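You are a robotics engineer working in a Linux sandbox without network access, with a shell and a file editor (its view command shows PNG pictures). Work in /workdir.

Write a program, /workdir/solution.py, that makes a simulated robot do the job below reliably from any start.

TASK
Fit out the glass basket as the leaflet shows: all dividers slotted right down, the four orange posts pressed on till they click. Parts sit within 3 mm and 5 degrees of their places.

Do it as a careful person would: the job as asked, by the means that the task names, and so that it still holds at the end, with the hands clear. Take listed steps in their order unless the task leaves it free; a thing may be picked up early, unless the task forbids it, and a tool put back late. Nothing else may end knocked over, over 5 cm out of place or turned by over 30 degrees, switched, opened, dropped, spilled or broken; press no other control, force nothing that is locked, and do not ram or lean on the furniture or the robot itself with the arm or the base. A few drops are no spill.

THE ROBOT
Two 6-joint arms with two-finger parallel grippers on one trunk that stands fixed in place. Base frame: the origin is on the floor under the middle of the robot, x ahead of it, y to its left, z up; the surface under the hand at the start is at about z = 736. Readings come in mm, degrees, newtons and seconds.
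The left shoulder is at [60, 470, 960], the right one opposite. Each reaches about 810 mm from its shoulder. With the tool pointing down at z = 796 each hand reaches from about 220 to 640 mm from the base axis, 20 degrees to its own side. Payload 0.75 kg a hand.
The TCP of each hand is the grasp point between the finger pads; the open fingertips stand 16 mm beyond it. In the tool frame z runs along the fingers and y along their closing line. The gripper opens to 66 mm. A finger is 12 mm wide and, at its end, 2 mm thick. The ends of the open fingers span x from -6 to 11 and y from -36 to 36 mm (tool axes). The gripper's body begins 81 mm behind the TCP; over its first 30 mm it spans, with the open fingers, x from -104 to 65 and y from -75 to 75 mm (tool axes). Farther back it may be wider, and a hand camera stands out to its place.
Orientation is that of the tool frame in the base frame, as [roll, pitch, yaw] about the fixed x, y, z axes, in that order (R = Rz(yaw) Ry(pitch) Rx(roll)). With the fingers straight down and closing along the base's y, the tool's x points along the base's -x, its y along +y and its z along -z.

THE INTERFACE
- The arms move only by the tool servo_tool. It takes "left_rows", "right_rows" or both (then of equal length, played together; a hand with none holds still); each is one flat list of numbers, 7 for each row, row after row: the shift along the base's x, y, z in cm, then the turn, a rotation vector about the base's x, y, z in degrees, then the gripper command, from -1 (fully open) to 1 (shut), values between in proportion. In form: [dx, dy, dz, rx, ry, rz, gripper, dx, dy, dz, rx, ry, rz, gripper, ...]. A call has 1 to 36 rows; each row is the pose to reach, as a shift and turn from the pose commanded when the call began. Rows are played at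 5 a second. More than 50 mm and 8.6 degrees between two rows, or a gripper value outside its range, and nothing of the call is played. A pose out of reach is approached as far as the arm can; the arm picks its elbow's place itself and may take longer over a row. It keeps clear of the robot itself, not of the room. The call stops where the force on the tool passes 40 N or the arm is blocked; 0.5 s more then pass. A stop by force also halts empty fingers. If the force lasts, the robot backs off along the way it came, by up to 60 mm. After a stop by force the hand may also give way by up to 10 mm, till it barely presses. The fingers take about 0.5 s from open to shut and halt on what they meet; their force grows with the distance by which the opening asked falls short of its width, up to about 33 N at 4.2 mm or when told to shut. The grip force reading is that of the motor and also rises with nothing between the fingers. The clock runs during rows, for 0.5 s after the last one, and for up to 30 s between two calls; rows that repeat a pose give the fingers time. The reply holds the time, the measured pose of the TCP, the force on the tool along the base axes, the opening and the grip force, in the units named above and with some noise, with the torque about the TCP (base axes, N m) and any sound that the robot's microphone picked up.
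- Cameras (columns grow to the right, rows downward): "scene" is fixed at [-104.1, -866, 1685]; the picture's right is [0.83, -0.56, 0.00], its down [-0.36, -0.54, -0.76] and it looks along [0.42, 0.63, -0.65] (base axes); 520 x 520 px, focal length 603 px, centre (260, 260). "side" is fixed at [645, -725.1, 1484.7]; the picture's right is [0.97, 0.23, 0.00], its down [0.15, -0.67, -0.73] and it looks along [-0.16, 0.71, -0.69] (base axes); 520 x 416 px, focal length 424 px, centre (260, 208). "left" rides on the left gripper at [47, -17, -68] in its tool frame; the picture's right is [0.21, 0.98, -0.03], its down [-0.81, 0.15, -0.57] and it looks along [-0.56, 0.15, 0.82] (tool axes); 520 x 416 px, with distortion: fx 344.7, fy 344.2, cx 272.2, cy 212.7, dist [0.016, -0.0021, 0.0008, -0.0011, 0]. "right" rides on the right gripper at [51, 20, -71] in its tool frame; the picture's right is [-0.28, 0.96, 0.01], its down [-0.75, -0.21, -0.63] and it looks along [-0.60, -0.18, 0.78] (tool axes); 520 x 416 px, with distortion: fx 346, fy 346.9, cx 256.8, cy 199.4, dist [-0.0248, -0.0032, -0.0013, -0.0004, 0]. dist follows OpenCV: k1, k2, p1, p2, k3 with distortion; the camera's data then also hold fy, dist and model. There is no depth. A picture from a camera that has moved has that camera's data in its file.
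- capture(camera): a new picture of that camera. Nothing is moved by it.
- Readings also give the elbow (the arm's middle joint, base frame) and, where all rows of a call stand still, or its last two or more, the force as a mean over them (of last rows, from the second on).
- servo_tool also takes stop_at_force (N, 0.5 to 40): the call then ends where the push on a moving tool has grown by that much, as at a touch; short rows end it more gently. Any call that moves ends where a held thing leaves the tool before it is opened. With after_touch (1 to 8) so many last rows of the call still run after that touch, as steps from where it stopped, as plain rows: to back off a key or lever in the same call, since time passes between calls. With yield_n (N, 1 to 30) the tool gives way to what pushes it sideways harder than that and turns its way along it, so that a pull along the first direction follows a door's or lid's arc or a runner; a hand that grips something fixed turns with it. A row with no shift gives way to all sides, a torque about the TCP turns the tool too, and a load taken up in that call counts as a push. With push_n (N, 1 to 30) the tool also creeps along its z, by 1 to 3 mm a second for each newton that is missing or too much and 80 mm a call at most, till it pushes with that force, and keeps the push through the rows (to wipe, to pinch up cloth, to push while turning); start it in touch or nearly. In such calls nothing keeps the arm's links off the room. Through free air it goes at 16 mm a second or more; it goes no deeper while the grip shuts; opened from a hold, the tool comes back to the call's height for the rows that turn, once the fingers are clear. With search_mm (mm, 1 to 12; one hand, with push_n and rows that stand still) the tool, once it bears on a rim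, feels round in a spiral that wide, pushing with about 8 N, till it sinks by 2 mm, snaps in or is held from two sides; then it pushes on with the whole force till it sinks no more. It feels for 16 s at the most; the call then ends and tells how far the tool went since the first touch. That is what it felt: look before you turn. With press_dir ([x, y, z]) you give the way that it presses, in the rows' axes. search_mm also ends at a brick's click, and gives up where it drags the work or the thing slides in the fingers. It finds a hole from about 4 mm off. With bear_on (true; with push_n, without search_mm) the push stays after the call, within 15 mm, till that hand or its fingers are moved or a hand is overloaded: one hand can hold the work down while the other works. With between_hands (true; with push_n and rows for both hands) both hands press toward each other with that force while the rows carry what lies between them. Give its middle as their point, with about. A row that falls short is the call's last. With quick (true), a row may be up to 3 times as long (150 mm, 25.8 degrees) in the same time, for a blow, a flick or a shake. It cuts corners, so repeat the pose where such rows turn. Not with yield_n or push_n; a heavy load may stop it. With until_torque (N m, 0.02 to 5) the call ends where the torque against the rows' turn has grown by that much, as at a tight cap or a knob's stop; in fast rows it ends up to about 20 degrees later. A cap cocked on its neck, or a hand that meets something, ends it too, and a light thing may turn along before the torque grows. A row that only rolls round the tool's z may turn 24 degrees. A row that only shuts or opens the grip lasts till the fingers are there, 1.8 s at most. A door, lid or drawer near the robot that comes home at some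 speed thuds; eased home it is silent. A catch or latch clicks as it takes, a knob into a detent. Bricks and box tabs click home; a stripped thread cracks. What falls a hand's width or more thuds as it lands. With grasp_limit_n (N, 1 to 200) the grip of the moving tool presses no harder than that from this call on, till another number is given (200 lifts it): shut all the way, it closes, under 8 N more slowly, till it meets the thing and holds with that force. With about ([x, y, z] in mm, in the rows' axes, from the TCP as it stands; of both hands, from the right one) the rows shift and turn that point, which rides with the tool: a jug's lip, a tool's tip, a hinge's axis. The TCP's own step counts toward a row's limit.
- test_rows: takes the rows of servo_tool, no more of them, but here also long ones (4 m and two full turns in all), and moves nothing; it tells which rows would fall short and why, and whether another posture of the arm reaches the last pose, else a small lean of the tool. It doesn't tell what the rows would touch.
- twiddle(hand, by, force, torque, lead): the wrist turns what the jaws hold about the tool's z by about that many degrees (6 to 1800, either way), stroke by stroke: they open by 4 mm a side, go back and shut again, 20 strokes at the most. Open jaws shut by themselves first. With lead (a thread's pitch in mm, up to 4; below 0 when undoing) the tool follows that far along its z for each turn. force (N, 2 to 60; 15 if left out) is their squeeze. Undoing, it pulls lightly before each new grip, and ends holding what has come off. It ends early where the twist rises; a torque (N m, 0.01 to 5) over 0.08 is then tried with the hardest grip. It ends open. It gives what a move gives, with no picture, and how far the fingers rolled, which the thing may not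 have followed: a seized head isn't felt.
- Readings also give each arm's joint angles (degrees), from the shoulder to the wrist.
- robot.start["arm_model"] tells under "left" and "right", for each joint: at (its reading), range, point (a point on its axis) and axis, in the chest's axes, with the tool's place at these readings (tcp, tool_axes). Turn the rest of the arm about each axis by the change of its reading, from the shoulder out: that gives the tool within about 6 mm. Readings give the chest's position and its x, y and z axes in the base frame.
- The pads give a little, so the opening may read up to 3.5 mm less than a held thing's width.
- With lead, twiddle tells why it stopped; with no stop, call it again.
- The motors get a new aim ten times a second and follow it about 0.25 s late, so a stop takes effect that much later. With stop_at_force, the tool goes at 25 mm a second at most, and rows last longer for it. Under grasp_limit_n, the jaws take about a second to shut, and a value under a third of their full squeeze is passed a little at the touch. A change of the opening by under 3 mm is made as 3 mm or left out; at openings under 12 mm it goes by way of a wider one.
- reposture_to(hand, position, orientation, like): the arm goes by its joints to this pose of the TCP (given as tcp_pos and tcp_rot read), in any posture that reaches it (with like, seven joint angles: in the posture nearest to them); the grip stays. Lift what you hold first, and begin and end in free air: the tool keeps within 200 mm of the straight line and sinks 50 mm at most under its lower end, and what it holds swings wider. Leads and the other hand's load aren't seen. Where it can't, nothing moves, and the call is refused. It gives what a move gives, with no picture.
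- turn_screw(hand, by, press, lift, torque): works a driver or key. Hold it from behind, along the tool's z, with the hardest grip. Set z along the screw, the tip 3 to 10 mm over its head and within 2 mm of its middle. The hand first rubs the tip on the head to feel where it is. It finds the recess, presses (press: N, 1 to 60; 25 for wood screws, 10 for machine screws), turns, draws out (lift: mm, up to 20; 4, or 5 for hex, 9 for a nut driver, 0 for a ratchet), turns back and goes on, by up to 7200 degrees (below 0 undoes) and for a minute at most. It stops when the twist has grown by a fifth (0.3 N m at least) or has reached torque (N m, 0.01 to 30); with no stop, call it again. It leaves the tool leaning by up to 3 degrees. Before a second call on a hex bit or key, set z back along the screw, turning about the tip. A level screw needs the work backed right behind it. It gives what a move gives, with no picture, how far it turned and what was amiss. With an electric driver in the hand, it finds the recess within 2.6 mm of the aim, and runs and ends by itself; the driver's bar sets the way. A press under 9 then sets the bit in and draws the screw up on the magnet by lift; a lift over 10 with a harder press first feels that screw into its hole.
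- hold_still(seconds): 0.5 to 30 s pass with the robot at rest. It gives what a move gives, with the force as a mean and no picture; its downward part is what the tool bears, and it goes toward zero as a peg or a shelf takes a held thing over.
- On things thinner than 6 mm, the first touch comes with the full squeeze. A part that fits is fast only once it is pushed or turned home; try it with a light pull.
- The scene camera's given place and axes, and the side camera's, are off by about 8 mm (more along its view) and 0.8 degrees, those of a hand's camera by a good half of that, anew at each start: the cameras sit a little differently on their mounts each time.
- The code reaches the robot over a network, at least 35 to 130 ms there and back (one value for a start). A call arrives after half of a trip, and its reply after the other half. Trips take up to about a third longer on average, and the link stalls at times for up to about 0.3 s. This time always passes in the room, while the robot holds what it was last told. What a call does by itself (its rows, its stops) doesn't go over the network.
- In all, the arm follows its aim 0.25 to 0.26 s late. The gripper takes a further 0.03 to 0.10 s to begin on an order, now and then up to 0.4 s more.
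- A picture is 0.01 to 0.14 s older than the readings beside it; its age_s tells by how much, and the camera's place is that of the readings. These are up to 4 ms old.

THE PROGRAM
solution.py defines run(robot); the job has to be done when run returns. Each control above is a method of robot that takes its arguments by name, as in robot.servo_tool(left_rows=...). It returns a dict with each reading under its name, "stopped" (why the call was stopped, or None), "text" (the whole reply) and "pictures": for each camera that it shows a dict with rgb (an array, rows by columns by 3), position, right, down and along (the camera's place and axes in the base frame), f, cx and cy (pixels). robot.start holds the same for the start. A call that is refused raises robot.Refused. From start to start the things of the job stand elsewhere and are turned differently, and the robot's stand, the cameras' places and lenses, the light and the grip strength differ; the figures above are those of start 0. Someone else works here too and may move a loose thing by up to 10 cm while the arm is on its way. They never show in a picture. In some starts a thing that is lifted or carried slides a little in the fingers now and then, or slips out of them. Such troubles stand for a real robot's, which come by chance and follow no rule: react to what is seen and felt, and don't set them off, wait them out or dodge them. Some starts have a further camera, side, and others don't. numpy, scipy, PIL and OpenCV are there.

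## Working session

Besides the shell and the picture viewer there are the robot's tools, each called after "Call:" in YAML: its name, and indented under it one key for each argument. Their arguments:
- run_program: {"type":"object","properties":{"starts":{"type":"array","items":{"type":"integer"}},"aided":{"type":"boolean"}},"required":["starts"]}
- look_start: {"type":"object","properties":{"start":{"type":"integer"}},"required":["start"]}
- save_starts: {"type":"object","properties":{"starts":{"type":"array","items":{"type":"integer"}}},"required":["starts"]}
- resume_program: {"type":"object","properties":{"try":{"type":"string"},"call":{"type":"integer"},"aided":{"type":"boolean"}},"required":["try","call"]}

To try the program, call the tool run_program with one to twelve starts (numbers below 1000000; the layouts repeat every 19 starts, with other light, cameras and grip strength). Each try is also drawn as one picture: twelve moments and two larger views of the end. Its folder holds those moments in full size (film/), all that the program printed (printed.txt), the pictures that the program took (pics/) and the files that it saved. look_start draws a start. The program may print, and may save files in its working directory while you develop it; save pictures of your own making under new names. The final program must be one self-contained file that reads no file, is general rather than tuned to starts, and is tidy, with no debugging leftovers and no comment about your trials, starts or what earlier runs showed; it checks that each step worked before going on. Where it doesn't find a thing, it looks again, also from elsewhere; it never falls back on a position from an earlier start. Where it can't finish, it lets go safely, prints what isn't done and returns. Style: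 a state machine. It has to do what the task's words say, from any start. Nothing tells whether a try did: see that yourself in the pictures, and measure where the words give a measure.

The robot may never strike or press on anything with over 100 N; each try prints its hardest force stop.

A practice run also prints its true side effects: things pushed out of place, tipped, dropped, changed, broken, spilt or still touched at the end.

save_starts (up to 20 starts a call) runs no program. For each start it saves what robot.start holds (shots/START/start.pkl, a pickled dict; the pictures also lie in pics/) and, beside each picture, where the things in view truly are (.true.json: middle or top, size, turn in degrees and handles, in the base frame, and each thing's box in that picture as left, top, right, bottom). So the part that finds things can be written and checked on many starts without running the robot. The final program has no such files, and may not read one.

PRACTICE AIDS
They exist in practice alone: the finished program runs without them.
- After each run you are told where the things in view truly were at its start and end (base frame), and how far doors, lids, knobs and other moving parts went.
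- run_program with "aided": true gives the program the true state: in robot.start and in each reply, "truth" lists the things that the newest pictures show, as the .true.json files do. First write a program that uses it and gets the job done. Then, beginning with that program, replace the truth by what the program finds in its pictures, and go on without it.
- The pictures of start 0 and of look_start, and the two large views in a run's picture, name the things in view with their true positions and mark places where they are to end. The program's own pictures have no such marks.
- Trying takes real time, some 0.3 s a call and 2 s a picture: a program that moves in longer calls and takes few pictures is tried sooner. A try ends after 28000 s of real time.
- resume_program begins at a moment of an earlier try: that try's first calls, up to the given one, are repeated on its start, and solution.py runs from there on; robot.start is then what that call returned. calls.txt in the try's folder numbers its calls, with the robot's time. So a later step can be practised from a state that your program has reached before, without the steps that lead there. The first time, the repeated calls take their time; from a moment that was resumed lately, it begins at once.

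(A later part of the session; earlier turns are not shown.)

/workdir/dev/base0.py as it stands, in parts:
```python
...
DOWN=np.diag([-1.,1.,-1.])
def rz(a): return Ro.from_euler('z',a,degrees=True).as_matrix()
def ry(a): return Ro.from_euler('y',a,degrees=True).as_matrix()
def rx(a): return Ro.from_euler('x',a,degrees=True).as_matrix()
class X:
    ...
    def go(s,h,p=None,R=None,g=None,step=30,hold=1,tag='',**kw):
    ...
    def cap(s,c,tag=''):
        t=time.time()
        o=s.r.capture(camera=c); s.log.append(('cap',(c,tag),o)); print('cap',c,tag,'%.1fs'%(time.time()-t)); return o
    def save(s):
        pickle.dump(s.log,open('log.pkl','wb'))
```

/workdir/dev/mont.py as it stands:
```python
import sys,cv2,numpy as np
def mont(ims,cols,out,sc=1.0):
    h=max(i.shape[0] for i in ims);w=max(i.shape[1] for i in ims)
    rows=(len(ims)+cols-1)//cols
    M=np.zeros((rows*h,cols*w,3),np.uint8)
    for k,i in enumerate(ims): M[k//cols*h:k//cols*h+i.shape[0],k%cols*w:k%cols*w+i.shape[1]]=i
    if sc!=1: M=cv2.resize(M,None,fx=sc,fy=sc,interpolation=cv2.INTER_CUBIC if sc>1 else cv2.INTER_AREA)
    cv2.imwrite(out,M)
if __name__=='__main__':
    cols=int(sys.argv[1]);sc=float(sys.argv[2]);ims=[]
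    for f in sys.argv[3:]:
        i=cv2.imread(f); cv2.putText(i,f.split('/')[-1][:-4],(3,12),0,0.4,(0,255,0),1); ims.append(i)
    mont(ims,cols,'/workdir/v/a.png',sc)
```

View /workdir/v/a.png

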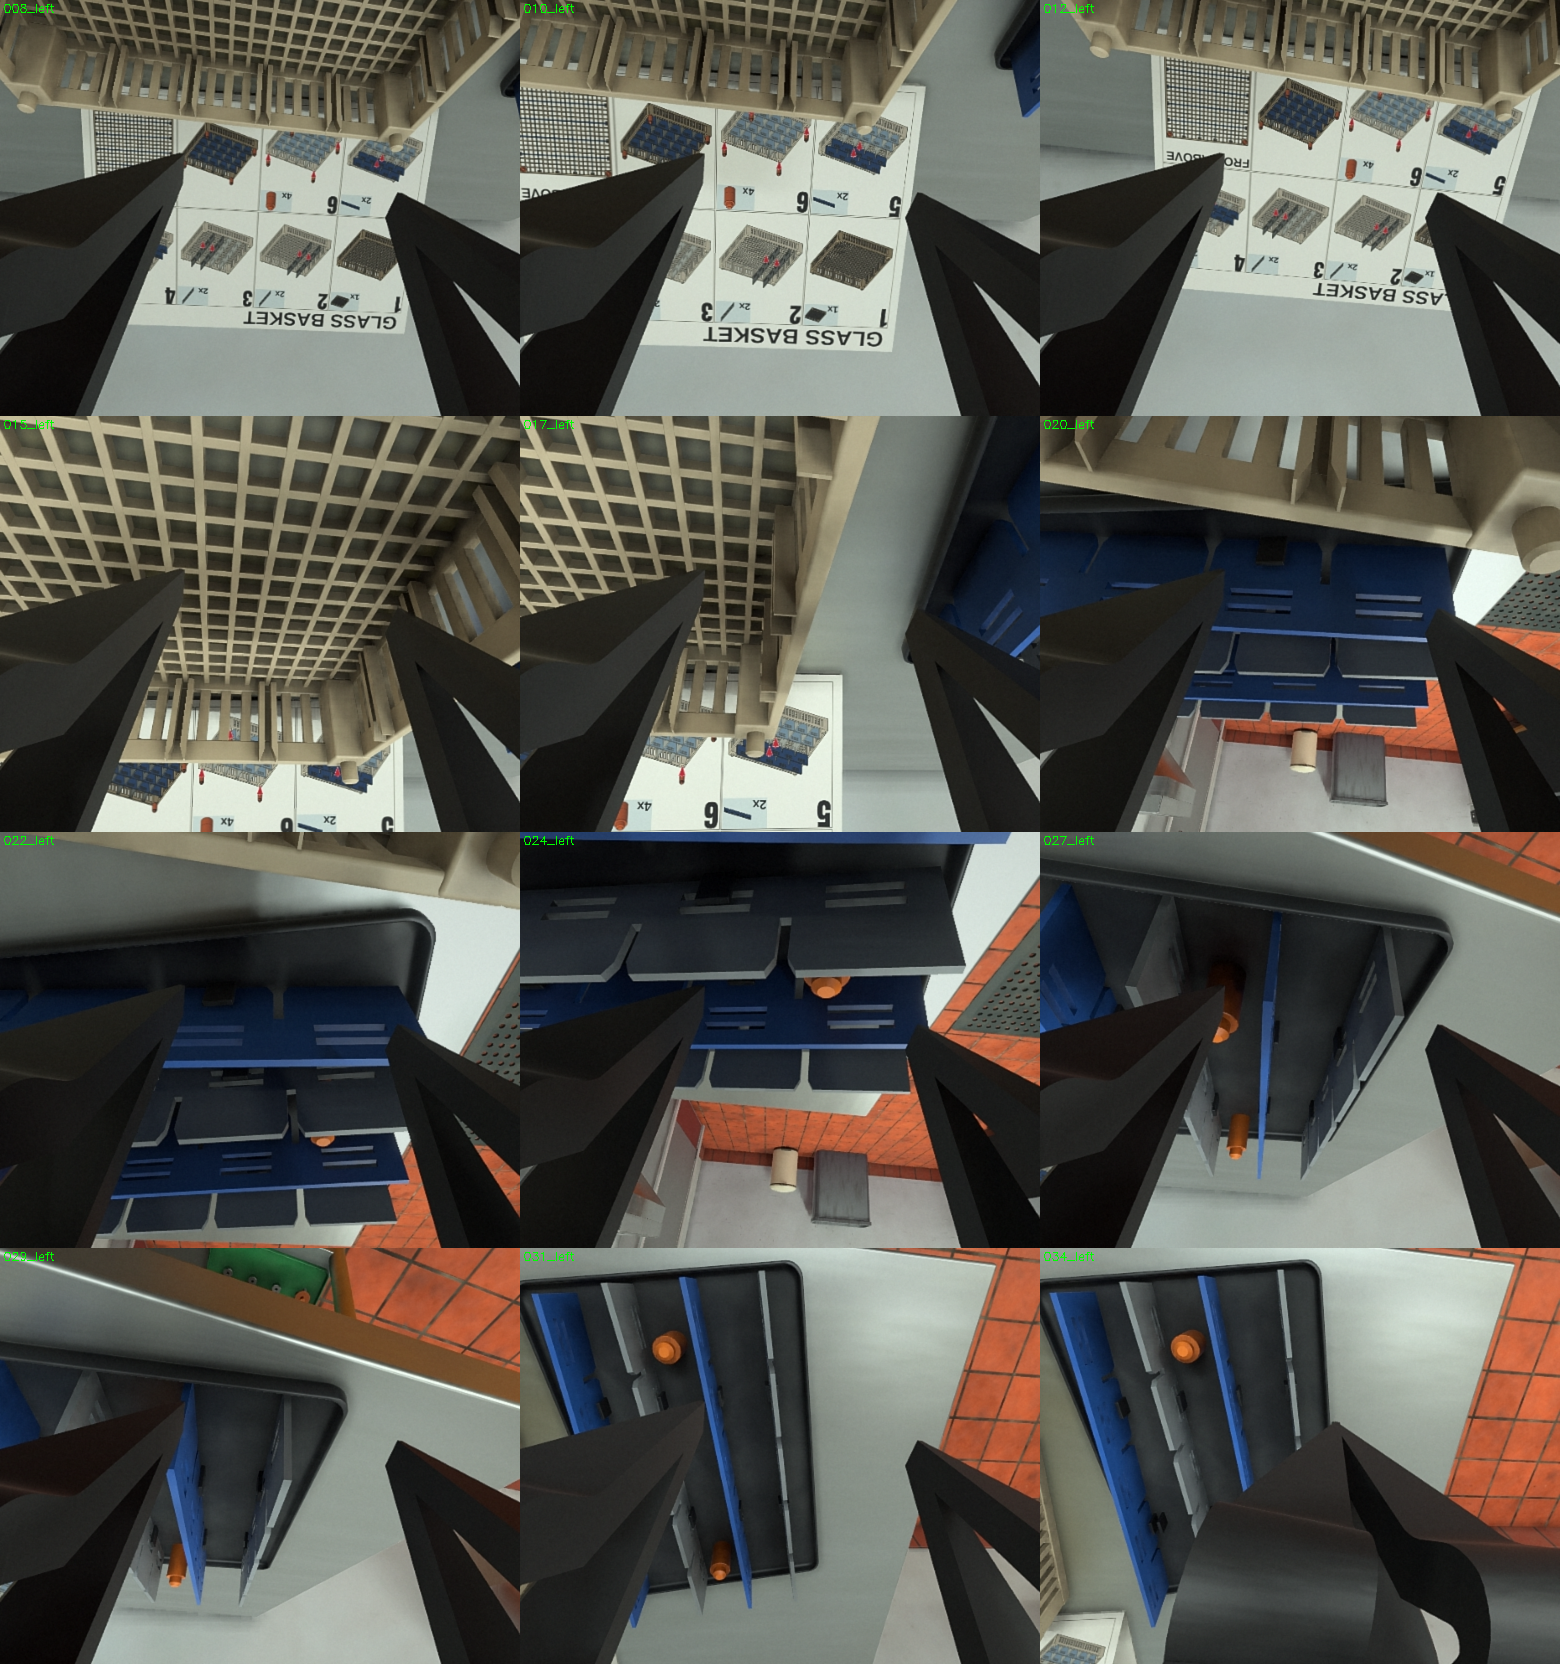

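```bash
cd /workdir; python3 -c "
import cv2,numpy as np
a=cv2.imread('runs/003_start0/pics/012_left.png')[40:320,100:500][::-1,::-1]
cv2.imwrite('v/a.png',cv2.resize(a,None,fx=3.6,fy=3.6,interpolation=cv2.INTER_CUBIC))
"
```

```text
(no output)
```

View /workdir/v/a.png

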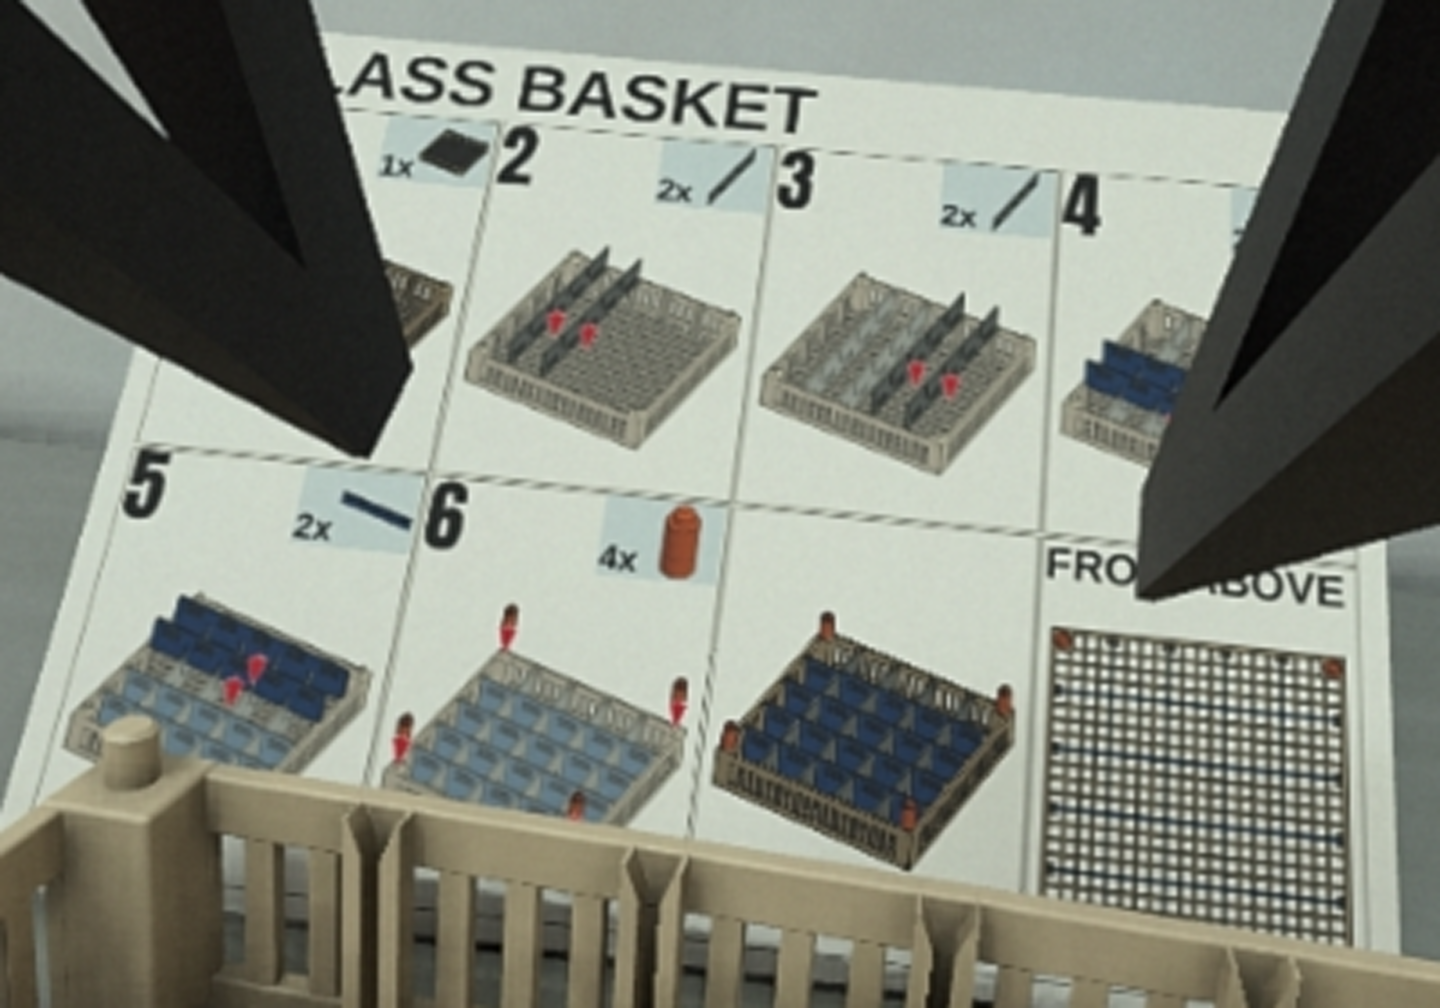

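```bash
cd /workdir; cat dev/base0.py - > solution.py <<'E'
def reach(h,p,R):
    S=np.array([60,470 if h=='left' else -470,960.])
    return np.linalg.norm(np.array(p)-200*R[:,2]-S)
def run(robot):
    x=X(robot)
    rng=np.random.default_rng(1)
    b=[t for t in robot.start['truth'] if 'basket' in t['name']][0]; c=np.array(b['centre']); top=b['foot_top_z'][1]
    try:
        x.go('right',[300,-400,1030],DOWN)
        for h,sg in(('left',1),('right',-1)):
            n=0
            while n<30:
                yaw=-sg*rng.uniform(-20,110); lean=rng.uniform(-15,35); roll=rng.uniform(-10,10)
                R=rz(yaw)@ry(-lean)@rx(roll)@DOWN
                hgt=rng.uniform(150,330) if n<12 else rng.uniform(60,130)
                p=c+[rng.uniform(-300,150),sg*rng.uniform(-100,300),0]; p[2]=top+hgt
                cam=p+R@[47,0,-68]; d=R@[-.35,0,.94]
                hit=cam+d*(top-80-cam[2])/d[2]
                if reach(h,p,R)>585 or np.abs(hit-c)[:2].max()>(90 if n<12 else 190): continue
                x.go(h,p,R,hold=2); x.cap(h); n+=1
            x.go(h,[300,400*sg,1030],DOWN)
        x.cap('scene'); x.cap('side')
    finally:
        x.save()
E
```

```text
(no output)
```

Call:
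run_program:
  starts: [0,5,6,9]
  aided: true

```text
start 0: the program ran to its end; ended at 168 s after 125 calls; force stops 0; side effects: none; picture: runs/004_start0/film.png
truly, at the start (base frame, mm): beige glass basket middle [555.0, 25.0, 779.0], turned -89.0 degrees; grey divider middle [493.0, 457.0, 771.0], turned -166.0 degrees; blue divider middle [578.0, -379.0, 771.0], turned 2.0 degrees; grey divider middle [574.0, -270.0, 771.0], turned -178.0 degrees; blue divider middle [537.0, 293.0, 771.0], turned -171.0 degrees; grey divider middle [572.0, -216.0, 771.0], turned -178.0 degrees; blue divider middle [576.0, -325.0, 771.0], turned -178.0 degrees; grey divider middle [519.0, 351.0, 771.0], turned -166.0 degrees; blue divider middle [506.0, 404.0, 771.0], turned 15.0 degrees; orange stacking post middle [398.0, 347.0, 765.0], turned 58.0 degrees; orange stacking post middle [437.0, -303.0, 765.0], turned 38.0 degrees; orange stacking post middle [717.0, -294.0, 765.0], turned -35.0 degrees; black drain tray middle [575.0, -297.0, 748.0], turned -88.0 degrees; black drain tray middle [513.0, 377.0, 748.0], turned -76.0 degrees
truly, at the end (base frame, mm): beige glass basket middle [555.0, 25.0, 779.0], turned -89.0 degrees; grey divider middle [493.0, 457.0, 771.0], turned -166.0 degrees; blue divider middle [578.0, -379.0, 771.0], turned 2.0 degrees; grey divider middle [574.0, -270.0, 771.0], turned -178.0 degrees; blue divider middle [537.0, 293.0, 771.0], turned -171.0 degrees; grey divider middle [572.0, -216.0, 771.0], turned -178.0 degrees; blue divider middle [576.0, -325.0, 771.0], turned -178.0 degrees; grey divider middle [519.0, 351.0, 771.0], turned -166.0 degrees; blue divider middle [506.0, 404.0, 771.0], turned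 15.0 degrees; orange stacking post middle [437.0, -303.0, 765.0], turned 38.0 degrees; orange stacking post middle [717.0, -294.0, 765.0], turned -35.0 degrees; black drain tray middle [513.0, 377.0, 748.0], turned -76.0 degrees; black drain tray middle [575.0, -297.0, 748.0], turned -88.0 degrees
s 119.7
cap right  0.5s
 right cmd [ 534.01 -131.05  887.83] err [ -5.01   0.25 -19.93] [-0.53  2.27  0.41] F [6.5, 4.1, -2.3] open 66.1 None [] 1.2s 122.5
cap right  0.4s
 right cmd [443.34  -2.75 895.76] err [ 0.76 -3.75 -1.36] [0.38 0.75 0.29] F [-6.6, -9.8, -0.9] open 66.1 None [] 0.9s 124.8
cap right  0.4s
 right cmd [ 512.72 -132.64  892.43] err [ -3.22  -1.96 -21.23] [-1.54  1.21  0.19] F [6.9, 7.1, -1.6] open 66.1 None [] 1.3s 128.1
cap right  0.5s
 right cmd [ 386.84 -112.83  929.29] err [ -0.04  -2.97 -13.19] [-0.92  0.91 -0.46] F [6.0, 7.0, -0.9] open 66.1 None [] 0.8s 130.1
cap right  0.4s
 right cmd [ 584.12 -103.71  935.56] err [-4.42 -2.09 -2.26] [0.09 0.02 0.28] F [-11.8, -8.2, -2.1] open 66.1 None [] 1.0s 132.6
cap right  0.4s
 right cmd [386.19  38.16 899.16] err [ 0.41 -5.36 -0.36] [-0.31  1.43 -0.13] F [-7.8, -10.4, -1.0] open 66.1 None [] 1.7s 136.6
cap right  0.5s
 right cmd [ 411.28 -174.14  950.61] err [  0.02   2.34 -12.41] [-0.37  2.38  0.27] F [6.0, 5.9, -1.2] open 66.1 None [] 1.1s 139.3
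cap right  0.4s
 right cmd [ 514.   -156.63  902.54] err [-5.4  -2.87 -1.24] [0.13 0.76 0.57] F [-7.3, -3.1, -0.5] open 66.1 None [] 1.2s 142.4
cap right  0.4s
 right cmd [312.96 -64.36 934.49] err [ 0.14 -4.44  0.61] [ 0.04 -0.38  0.52] F [-2.2, -6.5, -0.9] open 66.1 None [] 1.1s 145.1
cap right  0.5s
 right cmd [ 495.5  -259.28  883.83] err [-5.1  -1.02  0.27] [0.45 1.21 0.07] F [-7.1, -0.9, 0.6] open 66.1 None [] 1.4s 148.7
cap right  0.4s
 right cmd [ 388.91 -184.96  926.26] err [ -3.71  -3.54 -12.36] [-0.59  1.75  0.01] F [-1.0, -1.4, -4.0] open 66.1 None [] 1.0s 151.2
cap right  0.4s
 right cmd [526.72 -60.   889.82] err [-2.82 -5.6  -2.22] [-0.09  0.81  0.31] F [-5.4, -7.1, 0.6] open 66.1 None [] 1.0s 153.7
cap right  0.5s
 right cmd [438.23 -47.48 908.69] err [-0.03 -3.82 -0.89] [-0.12  1.16 -0.41] F [-9.0, -10.4, -1.0] open 66.1 None [] 1.6s 157.5
cap right  0.4s
 right cmd [ 417.23 -156.54  910.23] err [ -2.93   0.34 -13.83] [-0.57  1.89  0.53] F [5.5, 5.3, -0.9] open 66.1 None [] 1.1s 160.2
cap right  0.4s
 right cmd [416.47 -83.7  942.56] err [-0.97 -2.9  -0.16] [ 0.04  0.   -0.11] F [-6.7, -7.9, -1.9] open 66.1 None [] 1.0s 162.8
cap right  0.4s
 right cmd [378.49 -82.75 909.9 ] err [ -0.89  -3.35 -13.9 ] [-1.37  0.54  0.32] F [5.3, 8.4, -0.4] open 66.1 None [] 0.8s 164.9
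cap right  0.4s
 right cmd [ 300. -400. 1030.] err [ 3.9 -1.6  0. ] [ 0.1  0.2 -0.2] F [4.2, 2.4, 0.2] open 66.1 None [] 1.3s 168.2
cap scene  0.4s
cap side  0.3s

start 5: the program ran to its end; ended at 185 s after 125 calls; force stops 0; side effects: none; picture: runs/004_start5/film.png
truly, at the start (base frame, mm): beige glass basket middle [432.0, 110.0, 783.0], turned -163.0 degrees; grey divider middle [361.0, 484.0, 775.0], turned -159.0 degrees; blue divider middle [486.0, -156.0, 775.0], turned -164.0 degrees; grey divider middle [370.0, 452.0, 775.0], turned -161.0 degrees; blue divider middle [500.0, -204.0, 775.0], turned -164.0 degrees; grey divider middle [387.0, 404.0, 775.0], turned -161.0 degrees; blue divider middle [522.0, -264.0, 775.0], turned -168.0 degrees; grey divider middle [403.0, 357.0, 775.0], turned -161.0 degrees; blue divider middle [528.0, -300.0, 775.0], turned -172.0 degrees; orange stacking post middle [268.0, 389.0, 769.0], turned 39.0 degrees; orange stacking post middle [395.0, -260.0, 769.0], turned 32.0 degrees; orange stacking post middle [488.0, 466.0, 769.0], turned -69.0 degrees; orange stacking post middle [590.0, -204.0, 769.0], turned 41.0 degrees; black drain tray middle [507.0, -228.0, 755.0], turned -74.0 degrees; black drain tray middle [378.0, 428.0, 755.0], turned -71.0 degrees; new white cartridge middle [628.0, -374.0, 780.0], turned -77.0 degrees
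truly, at the end (base frame, mm): beige glass basket middle [432.0, 110.0, 783.0], turned -163.0 degrees; grey divider middle [361.0, 484.0, 775.0], turned -159.0 degrees; blue divider middle [486.0, -156.0, 775.0], turned -164.0 degrees; grey divider middle [370.0, 452.0, 775.0], turned -161.0 degrees; blue divider middle [500.0, -204.0, 775.0], turned -164.0 degrees; grey divider middle [387.0, 404.0, 775.0], turned -161.0 degrees; blue divider middle [522.0, -264.0, 775.0], turned -168.0 degrees; grey divider middle [403.0, 357.0, 775.0], turned -161.0 degrees; blue divider middle [528.0, -300.0, 775.0], turned -172.0 degrees; orange stacking post middle [268.0, 389.0, 769.0], turned 39.0 degrees; orange stacking post middle [395.0, -260.0, 769.0], turned 32.0 degrees; orange stacking post middle [488.0, 466.0, 769.0], turned -69.0 degrees; black drain tray middle [378.0, 428.0, 755.0], turned -71.0 degrees; black drain tray middle [507.0, -228.0, 755.0], turned -74.0 degrees; new white cartridge middle [628.0, -374.0, 780.0], turned -77.0 degrees; red cross handle middle [676.0, -490.0, 838.0], turned -77.0 degrees
] F [-4.6, -11.8, -1.5] open 66.0 None [] 1.2s 133.3
cap right  0.5s
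 right cmd [223.57 130.39 895.43] err [ 0.73 -1.09  7.17] [ 0.67 -0.33  0.36] F [1.5, 3.0, 2.3] open 66.0 None [] 0.8s 135.3
cap right  0.4s
 right cmd [341.86  22.25 893.48] err [ -2.46  -2.55 -15.08] [-1.22  1.72  0.81] F [5.3, 7.3, -0.9] open 66.0 None [] 1.0s 137.7
cap right  0.5s
 right cmd [341.68 -31.87 918.08] err [-2.18 -1.13  3.32] [ 0.24 -0.24  0.7 ] F [-4.3, -8.5, -0.4] open 66.0 None [] 1.5s 141.1
cap right  0.5s
 right cmd [412.71   0.71 893.57] err [-0.61  0.19  7.23] [0.72 0.03 0.49] F [1.0, 2.0, 2.4] open 66.0 None [] 1.0s 143.7
cap right  0.4s
 right cmd [ 370.27 -141.72  930.39] err [-0.27  1.22 -7.79] [-0.96  2.84  0.09] F [6.3, 4.5, -1.8] open 66.0 None [] 1.4s 146.9
cap right  0.5s
 right cmd [278.98  10.08 914.11] err [ 0.62 -2.48  3.09] [ 0.56 -0.29  0.08] F [-4.1, -11.3, -1.8] open 66.0 None [] 1.6s 150.7
cap right  0.4s
 right cmd [324.32 -51.04 935.91] err [ -1.82   0.74 -11.81] [-1.83  2.72 -0.17] F [5.4, 9.1, 0.8] open 66.0 None [] 1.5s 154.4
cap right  0.4s
 right cmd [342.98 -80.93 935.91] err [-1.38 -0.67  4.49] [0.52 1.18 0.09] F [-5.8, -8.2, -1.9] open 66.0 None [] 0.9s 156.8
cap right  0.5s
 right cmd [ 194.25 -148.39  944.49] err [ 0.85 -0.41  0.41] [-0.01  1.36  0.  ] F [3.6, 5.9, 1.3] open 66.0 None [] 0.9s 159.2
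cap right  0.4s
 right cmd [244.83 -62.75 945.01] err [-1.13 -1.95  4.79] [ 0.32 -0.59  0.26] F [-4.0, -7.7, -1.6] open 66.0 None [] 1.2s 162.2
cap right  0.4s
 right cmd [439.64 -73.93 940.87] err [-3.14 -2.17  2.53] [0.55 0.72 0.16] F [-5.6, -6.1, -0.5] open 66.0 None [] 1.0s 164.8
cap right  0.4s
 right cmd [181.23 -30.02 897.99] err [ 0.87 -2.58 -5.99] [-0.97  0.84  0.12] F [1.1, 5.8, -1.3] open 66.0 None [] 1.2s 167.8
cap right  0.5s
 right cmd [ 537.55 -125.18  891.95] err [-2.55 -0.82  1.85] [-0.1   2.08  0.68] F [-9.4, -3.7, 0.1] open 66.0 None [] 1.5s 171.5
cap right  0.5s
 right cmd [500.42 -99.75 912.53] err [-0.82 -1.85  2.57] [0.15 1.74 0.3 ] F [-10.9, -6.8, -1.8] open 66.0 None [] 0.8s 173.3
cap right  0.4s
 right cmd [204.96  28.92 927.47] err [ 0.54 -2.42  3.23] [ 0.24 -0.35  0.79] F [-0.4, -8.7, -0.9] open 66.0 None [] 1.5s 176.9
cap right  0.5s
 right cmd [ 549.59 -157.94  905.54] err [-2.39 -0.76  1.76] [0.13 2.   0.61] F [-9.8, -4.1, -0.5] open 66.0 None [] 1.8s 180.9
cap right  0.4s
 right cmd [ 300. -400. 1030.] err [3.3 1.1 4.9] [0.9 0.  0.3] F [5.3, 1.9, 2.2] open 66.0 None [] 1.8s 184.8
cap scene  0.4s
cap side  0.3s

start 6: the program ran to its end; ended at 179 s after 125 calls; force stops 0; side effects: none; picture: runs/004_start6/film.png
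truly, at the start (base frame, mm): beige glass basket middle [461.0, 61.0, 774.0], turned 7.0 degrees; grey divider middle [399.0, 539.0, 766.0], turned 12.0 degrees; blue divider middle [465.0, -190.0, 766.0], turned -172.0 degrees; grey divider middle [400.0, 489.0, 766.0], turned -172.0 degrees; blue divider middle [473.0, -245.0, 766.0], turned -172.0 degrees; grey divider middle [406.0, 428.0, 766.0], turned -177.0 degrees; blue divider middle [481.0, -300.0, 766.0], turned -172.0 degrees; grey divider middle [409.0, 372.0, 766.0], turned -177.0 degrees; blue divider middle [489.0, -356.0, 766.0], turned -172.0 degrees; orange stacking post middle [275.0, 448.0, 759.0], turned 147.0 degrees; orange stacking post middle [349.0, -292.0, 759.0], turned -76.0 degrees; orange stacking post middle [542.0, 470.0, 759.0], turned -63.0 degrees; orange stacking post middle [605.0, -254.0, 759.0], turned 156.0 degrees; black drain tray middle [404.0, 456.0, 743.0], turned -87.0 degrees; black drain tray middle [477.0, -273.0, 743.0], turned -82.0 degrees; leaflet middle [793.0, 101.0, 859.0], turned -84.0 degrees
truly, at the end (base frame, mm): beige glass basket middle [461.0, 61.0, 774.0], turned 7.0 degrees; grey divider middle [399.0, 539.0, 766.0], turned 12.0 degrees; blue divider middle [465.0, -190.0, 766.0], turned -172.0 degrees; grey divider middle [400.0, 489.0, 766.0], turned -172.0 degrees; blue divider middle [473.0, -245.0, 766.0], turned -172.0 degrees; grey divider middle [406.0, 428.0, 766.0], turned -177.0 degrees; blue divider middle [481.0, -300.0, 766.0], turned -172.0 degrees; grey divider middle [409.0, 372.0, 766.0], turned -177.0 degrees; blue divider middle [489.0, -356.0, 766.0], turned -172.0 degrees; orange stacking post middle [275.0, 448.0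, 759.0], turned 147.0 degrees; orange stacking post middle [349.0, -292.0, 759.0], turned -76.0 degrees; orange stacking post middle [542.0, 470.0, 759.0], turned -63.0 degrees; orange stacking post middle [605.0, -254.0, 759.0], turned 156.0 degrees; black drain tray middle [404.0, 456.0, 743.0], turned -87.0 degrees; black drain tray middle [477.0, -273.0, 743.0], turned -82.0 degrees; new white cartridge middle [588.0, -418.0, 767.0], turned -83.0 degrees
] open 66.0 None [] 1.4s 132.3
cap right  0.4s
 right cmd [ 270.64 -202.47  898.52] err [-3.04 -2.03  2.88] [-0.48  2.24  0.89] F [4.8, 4.1, -1.1] open 66.0 None [] 1.0s 134.6
cap right  0.5s
 right cmd [ 200.88 -181.55  906.18] err [-2.48 -3.55  4.52] [0.25 0.64 0.47] F [-0.6, -2.5, -1.8] open 66.0 None [] 1.1s 137.2
cap right  0.4s
 right cmd [182.06 -59.16 895.08] err [-1.86 -3.84  8.22] [ 0.37 -1.06  0.72] F [-0.5, -6.0, 0.1] open 66.0 None [] 1.2s 140.0
cap right  0.4s
 right cmd [193.96  24.03 926.68] err [-3.26 -1.93  6.12] [ 0.61 -0.89  0.62] F [-1.2, -9.1, -2.4] open 66.0 None [] 0.7s 141.8
cap right  0.4s
 right cmd [342.37  38.58 937.68] err [ -3.37  -4.28 -12.08] [-1.2   1.46  0.29] F [-2.1, -1.7, -1.7] open 66.0 None [] 1.0s 144.4
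cap right  0.4s
 right cmd [252.57  81.39 890.43] err [-0.57 -1.99 10.17] [ 0.95 -0.05  0.5 ] F [0.0, 1.9, 2.0] open 66.0 None [] 0.8s 146.4
cap right  0.4s
 right cmd [370.86 -26.75 888.48] err [ -3.06  -1.75 -12.38] [-0.84  1.99  0.69] F [4.2, 6.5, -3.2] open 66.0 None [] 0.9s 148.8
cap right  0.4s
 right cmd [385.1  -46.2  943.12] err [-1.1  -2.5   4.48] [0.98 0.93 0.09] F [-8.0, -9.4, -1.6] open 66.0 None [] 1.0s 151.1
cap right  0.5s
 right cmd [370.68 -80.87 913.08] err [ -2.98  -3.53 -11.38] [-0.94  0.87  0.46] F [6.3, 5.8, -0.8] open 66.0 None [] 1.1s 154.1
cap right  0.4s
 right cmd [351.88 -44.89 919.2 ] err [-2.38 -2.41  7.  ] [ 0.56 -0.83 -0.52] F [-6.9, -7.8, -1.8] open 66.0 None [] 0.7s 156.1
cap right  0.4s
 right cmd [441.71 -48.29 888.57] err [ -5.61  -1.81 -13.97] [-0.99  1.9   0.37] F [5.9, 7.5, -2.1] open 66.0 None [] 1.1s 158.9
cap right  0.4s
 right cmd [ 399.27 -190.72  925.39] err [-0.87  0.42 -5.19] [-0.48  3.08  0.14] F [6.1, 5.3, -1.5] open 66.0 None [] 1.2s 162.1
cap right  0.5s
 right cmd [307.98 -38.92 909.11] err [-0.58 -2.28  6.29] [0.59 0.02 0.27] F [-3.4, -9.1, -0.7] open 66.0 None [] 1.4s 165.8
cap right  0.4s
 right cmd [ 520.15 -137.77  880.14] err [-4.85 -1.03  5.96] [ 0.48 -0.22 -0.38] F [-10.0, -5.4, -2.0] open 66.0 None [] 1.1s 168.6
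cap right  0.4s
 right cmd [ 353.32 -100.04  930.91] err [ -0.62  -1.56 -10.31] [-1.67  2.96 -0.4 ] F [4.8, 7.2, 0.3] open 66.0 None [] 1.7s 173.0
cap right  0.5s
 right cmd [ 371.98 -129.93  930.91] err [-1.68 -1.57  7.29] [0.56 1.26 0.07] F [-5.7, -7.8, -1.5] open 66.0 None [] 0.9s 175.4
cap right  0.4s
 right cmd [ 300. -400. 1030.] err [ 2.2 -1.3  5.9] [0.9 0.5 0.4] F [6.1, 2.3, 0.8] open 66.0 None [] 1.2s 178.4
cap scene  0.4s
cap side  0.4s

start 9: the program ran to its end; ended at 170 s after 125 calls; force stops 0; side effects: none; picture: runs/004_start9/film.png
truly, at the start (base frame, mm): beige glass basket middle [419.0, 140.0, 775.0], turned -82.0 degrees; grey divider middle [379.0, 539.0, 766.0], turned -179.0 degrees; blue divider middle [507.0, -118.0, 766.0], turned 178.0 degrees; grey divider middle [381.0, 487.0, 766.0], turned -179.0 degrees; blue divider middle [505.0, -170.0, 766.0], turned 178.0 degrees; grey divider middle [382.0, 436.0, 766.0], turned -179.0 degrees; blue divider middle [504.0, -221.0, 766.0], turned 178.0 degrees; grey divider middle [383.0, 385.0, 766.0], turned -179.0 degrees; blue divider middle [502.0, -272.0, 766.0], turned 178.0 degrees; orange stacking post middle [262.0, 459.0, 761.0], turned -11.0 degrees; orange stacking post middle [376.0, -190.0, 761.0], turned 74.0 degrees; orange stacking post middle [500.0, 464.0, 761.0], turned 60.0 degrees; orange stacking post middle [624.0, -199.0, 761.0], turned -73.0 degrees; black drain tray middle [505.0, -195.0, 746.0], turned -92.0 degrees; black drain tray middle [381.0, 462.0, 746.0], turned -89.0 degrees
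truly, at the end (base frame, mm): beige glass basket middle [419.0, 140.0, 775.0], turned -82.0 degrees; grey divider middle [379.0, 539.0, 766.0], turned -179.0 degrees; blue divider middle [507.0, -118.0, 766.0], turned 178.0 degrees; grey divider middle [381.0, 487.0, 766.0], turned -179.0 degrees; blue divider middle [505.0, -170.0, 766.0], turned 178.0 degrees; grey divider middle [382.0, 436.0, 766.0], turned -179.0 degrees; blue divider middle [504.0, -221.0, 766.0], turned 178.0 degrees; grey divider middle [383.0, 385.0, 766.0], turned -179.0 degrees; blue divider middle [502.0, -272.0, 766.0], turned 178.0 degrees; orange stacking post middle [262.0, 459.0, 761.0], turned -11.0 degrees; orange stacking post middle [376.0, -190.0, 761.0], turned 74.0 degrees; orange stacking post middle [500.0, 464.0, 761.0], turned 60.0 degrees; orange stacking post middle [624.0, -199.0, 761.0], turned -73.0 degrees; black drain tray middle [381.0, 462.0, 746.0], turned -89.0 degrees; new white cartridge middle [589.0, -399.0, 771.0], turned -82.0 degrees; red cross handle middle [626.0, -519.0, 829.0], turned -82.0 degrees
 F [0.8, 6.5, -0.7] open 65.9 None [] 1.3s 126.1
cap right  0.4s
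 right cmd [479.45 -65.14 898.35] err [-2.95 -1.26  2.55] [0.67 0.79 0.01] F [-8.9, -8.2, -2.3] open 65.9 None [] 1.4s 129.3
cap right  0.4s
 right cmd [ 323.93 -134.73  894.27] err [-0.13 -1.17 -3.17] [-0.74  2.54  0.19] F [5.9, 4.2, -0.9] open 65.9 None [] 1.1s 131.8
cap right  0.5s
 right cmd [353.96 -10.48 938.49] err [-1.16 -3.02  3.91] [0.29 0.88 0.5 ] F [-4.1, -6.4, -1.9] open 65.9 None [] 0.8s 133.8
cap right  0.4s
 right cmd [154.05 -71.62 879.7 ] err [1.65 0.62 7.9 ] [ 1.12 -0.29  0.61] F [1.4, 3.0, 0.3] open 65.9 None [] 1.1s 136.4
cap right  0.4s
 right cmd [492.2  -89.27 892.66] err [-3.2  -1.83  2.54] [-0.1   1.81  0.64] F [-7.5, -5.4, 0.3] open 65.9 None [] 1.4s 139.8
cap right  0.5s
 right cmd [272.88 -34.   909.01] err [-0.58 -4.    0.99] [ 0.25  0.83 -0.12] F [-1.8, -6.6, -1.9] open 65.9 None [] 1.1s 142.7
cap right  0.4s
 right cmd [270.84 112.84 927.81] err [-0.04 -4.04  1.29] [-0.26  1.29  0.14] F [-2.2, -6.6, 0.0] open 65.9 None [] 1.0s 144.9
cap right  0.4s
 right cmd [489.24 -53.33 903.18] err [-2.94 -0.07  2.92] [0.53 1.51 0.21] F [-10.2, -9.1, -2.3] open 65.9 None [] 1.3s 147.9
cap right  0.5s
 right cmd [265.46 -22.42 930.37] err [ 1.44 -0.58 -7.57] [-0.99  0.75  0.38] F [2.4, 7.1, -0.6] open 65.9 None [] 1.1s 150.6
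cap right  0.4s
 right cmd [457.28  47.31 895.73] err [-1.48 -1.61  0.57] [-0.2   1.68  0.58] F [-10.5, -9.9, -0.8] open 65.9 None [] 1.3s 153.6
cap right  0.4s
 right cmd [362.9   95.   944.73] err [  1.    -0.5  -21.83] [-1.43  2.34  0.79] F [3.0, 7.6, -1.2] open 65.9 None [] 0.7s 155.4
cap right  0.4s
 right cmd [397.91  51.96 883.29] err [-2.31 -0.56  1.91] [0.33 1.56 0.62] F [-7.0, -10.7, -1.2] open 65.9 None [] 0.6s 157.0
cap right  0.4s
 right cmd [ 270.65 -111.51  888.76] err [ 0.05 -1.09 -1.46] [-0.36  1.4   0.3 ] F [3.9, 6.2, -0.3] open 65.9 None [] 1.0s 159.5
cap right  0.4s
 right cmd [268.51  -3.84 890.64] err [ 0.59 -2.86  5.66] [0.77 0.65 0.2 ] F [-3.4, -9.5, -1.0] open 65.9 None [] 0.8s 161.5
cap right  0.4s
 right cmd [504.69 -21.1  897.64] err [-3.79 -1.7   0.76] [0.01 1.83 0.7 ] F [-9.1, -8.4, -1.8] open 65.9 None [] 1.1s 164.1
cap right  0.4s
 right cmd [398.01 -16.05 880.83] err [ -0.21  -3.25 -12.63] [-0.97  2.12  0.99] F [4.5, 7.0, -1.5] open 65.9 None [] 0.7s 165.9
cap right  0.4s
 right cmd [ 300. -400. 1030.] err [-0.9  1.4  2. ] [ 0.9   1.   -0.11] F [-0.5, 0.2, -4.2] open 65.9 None [] 1.5s 169.8
cap scene  0.4s
cap side  0.3s
```

```bash
cd /workdir; cat > dev/util.py <<'E'
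import pickle,numpy as np,cv2,sys
sys.path.insert(0,'/workdir/dev')
from mont import mont
from scipy.spatial.transform import Rotation as Ro
np.set_printoptions(precision=2,suppress=True,linewidth=200)
def caps(run):
    L=pickle.load(open(f'/workdir/runs/{run}/log.pkl','rb'))
    return L[0][2],[(a[0],o) for k,a,o in L if k=='cap']
def bgr(p): return np.ascontiguousarray(p['rgb'][...,::-1])
E
cat > t1.py <<'E'
from dev.util import *
st,C=caps('004_start0')
b=st['truth'][0];c=np.array(b['centre']);Rb=Ro.from_euler('z',b['yaw'],degrees=True).as_matrix()
ims=[]
for h,o in C[0:6]+C[30:36]:
    p=o['pictures'][h];R=np.array([p['right'],p['down'],p['along']]);im=bgr(p)
    P=np.array([[-1,-1],[-1,1],[1,1],[1,-1],[-1,-1]])*177.
    for a,e in zip(P[:-1],P[1:]):
        Q=np.c_[np.linspace(a,e,40),np.full(40,30)]@Rb.T+c
        q=(Q-p['position'])@R.T;q=q[q[:,2]>10];uv=q[:,:2]/q[:,2:]*p['f']+[p['cx'],p['cy']]
        for u in uv: cv2.circle(im,tuple(np.int32(u)),1,(0,0,255),-1)
    ims.append(im)
mont(ims,3,'v/a.png',0.9)
E
python3 t1.py
```

```text
(no output)
```

View /workdir/v/a.png

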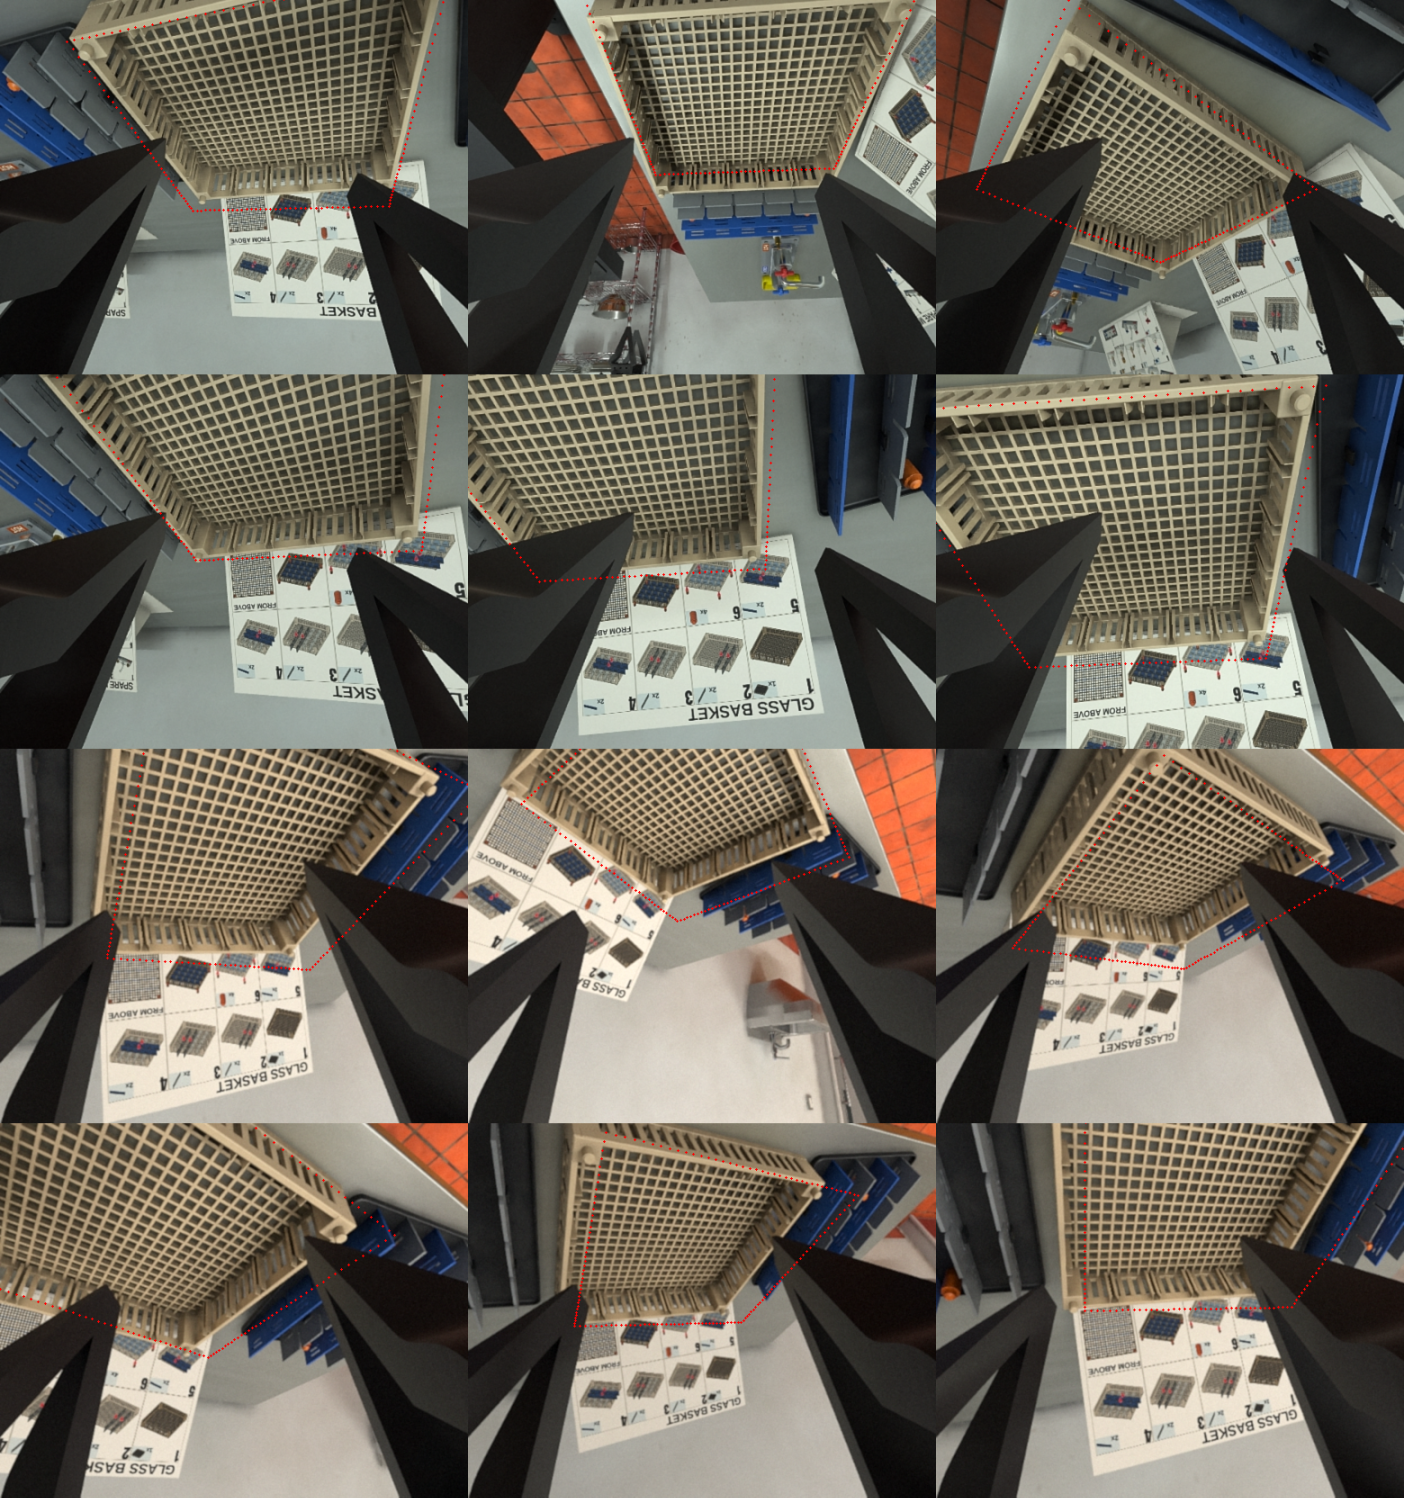

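```bash
cd /workdir; cat > dev/g0.py <<'E'
from dev.util import *
class View:
    def __init__(s,p):
        s.K=np.array([[p['f'],0,p['cx']],[0,p.get('fy',p['f']),p['cy']],[0,0,1.]])
        s.K[:2,2]-=0.5
        im=p['rgb']
        if 'dist' in p:
            m=cv2.initUndistortRectifyMap(s.K,np.array(p['dist']),None,s.K,im.shape[1::-1],cv2.CV_32FC1)
            im=cv2.remap(im,*m,cv2.INTER_CUBIC,borderMode=cv2.BORDER_REPLICATE)
        s.rgb=im; s.gray=im.astype(np.float32).mean(2)
        U,_,V=np.linalg.svd(np.array([p['right'],p['down'],p['along']]).T); s.R=U@V; s.c=np.array(p['position'],float)
    def rays(s,uv): return np.c_[uv,np.ones(len(uv))]@np.linalg.inv(s.K).T
def manhattan(v,R):
    g=cv2.GaussianBlur(v.gray,(0,0),0.8)
    gx=cv2.Scharr(g,cv2.CV_32F,1,0)/32;gy=cv2.Scharr(g,cv2.CV_32F,0,1)/32
    e=cv2.Canny(g.astype(np.uint8),20,50)>0
    f=cv2.GaussianBlur(v.rgb.astype(np.float32),(0,0),3)
    m=(f[...,0]>1.1*f[...,2])&(f[...,0]<1.3*f[...,1])&(cv2.erode(g,np.ones((5,5)))>35)
    y,x=np.nonzero(e&m);n=np.c_[gx[y,x],gy[y,x]];w=np.linalg.norm(n,axis=1);n/=w[:,None]
    l=np.c_[n,-(n[:,0]*x+n[:,1]*y)]@v.K;l/=np.linalg.norm(l,axis=1)[:,None]
    for sg in [.15]*3+[.1]*5+[.05]*8+[.03]*10:
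        L=l@R.T;k=np.abs(L).argmin(1);r=L[np.arange(len(k)),k];J=np.cross(L,np.eye(3)[k]);W=w*np.exp(-.5*(r/sg)**2)
        d=-np.linalg.solve(J.T@(J*W[:,None]),J.T@(W*r));R=Ro.from_rotvec(d).as_matrix()@R
    return R
def rect(v,R,c,z,ext,res):
    H=v.K@R.T@np.array([[res,0,-ext-c[0]],[0,res,-ext-c[1]],[0,0,z-c[2]]])
    n=int(2*ext/res)
    return cv2.warpPerspective(v.rgb,H,(n,n),flags=cv2.WARP_INVERSE_MAP|cv2.INTER_CUBIC)
E
cat > t1.py <<'E'
from dev.g0 import *
st,C=caps('004_start0')
b=st['truth'][0];c=np.array(b['centre']);c[2]=736;Rb=Ro.from_euler('z',1,degrees=True).as_matrix()
ims=[]
for h,o in [C[i] for i in(0,1,5,30,33,34)]:
    v=View(o['pictures'][h]);R0=Rb.T@v.R;R=manhattan(v,R0);print(Ro.from_matrix(R@R0.T).as_rotvec(degrees=True))
    ims.append(rect(v,R,Rb.T@(v.c-c),5,260,1)[...,::-1])
mont(ims,3,'v/a.png',1)
E
python3 t1.py
```

```text
[ 1.05 -3.11 -1.32]
[ 1.57 -0.   -0.7 ]
[ 1.19 -3.1  -1.08]
[ 4.06 -2.75 -1.32]
[4.37 0.59 0.29]
[ 4.97 -1.49 -0.82]
```

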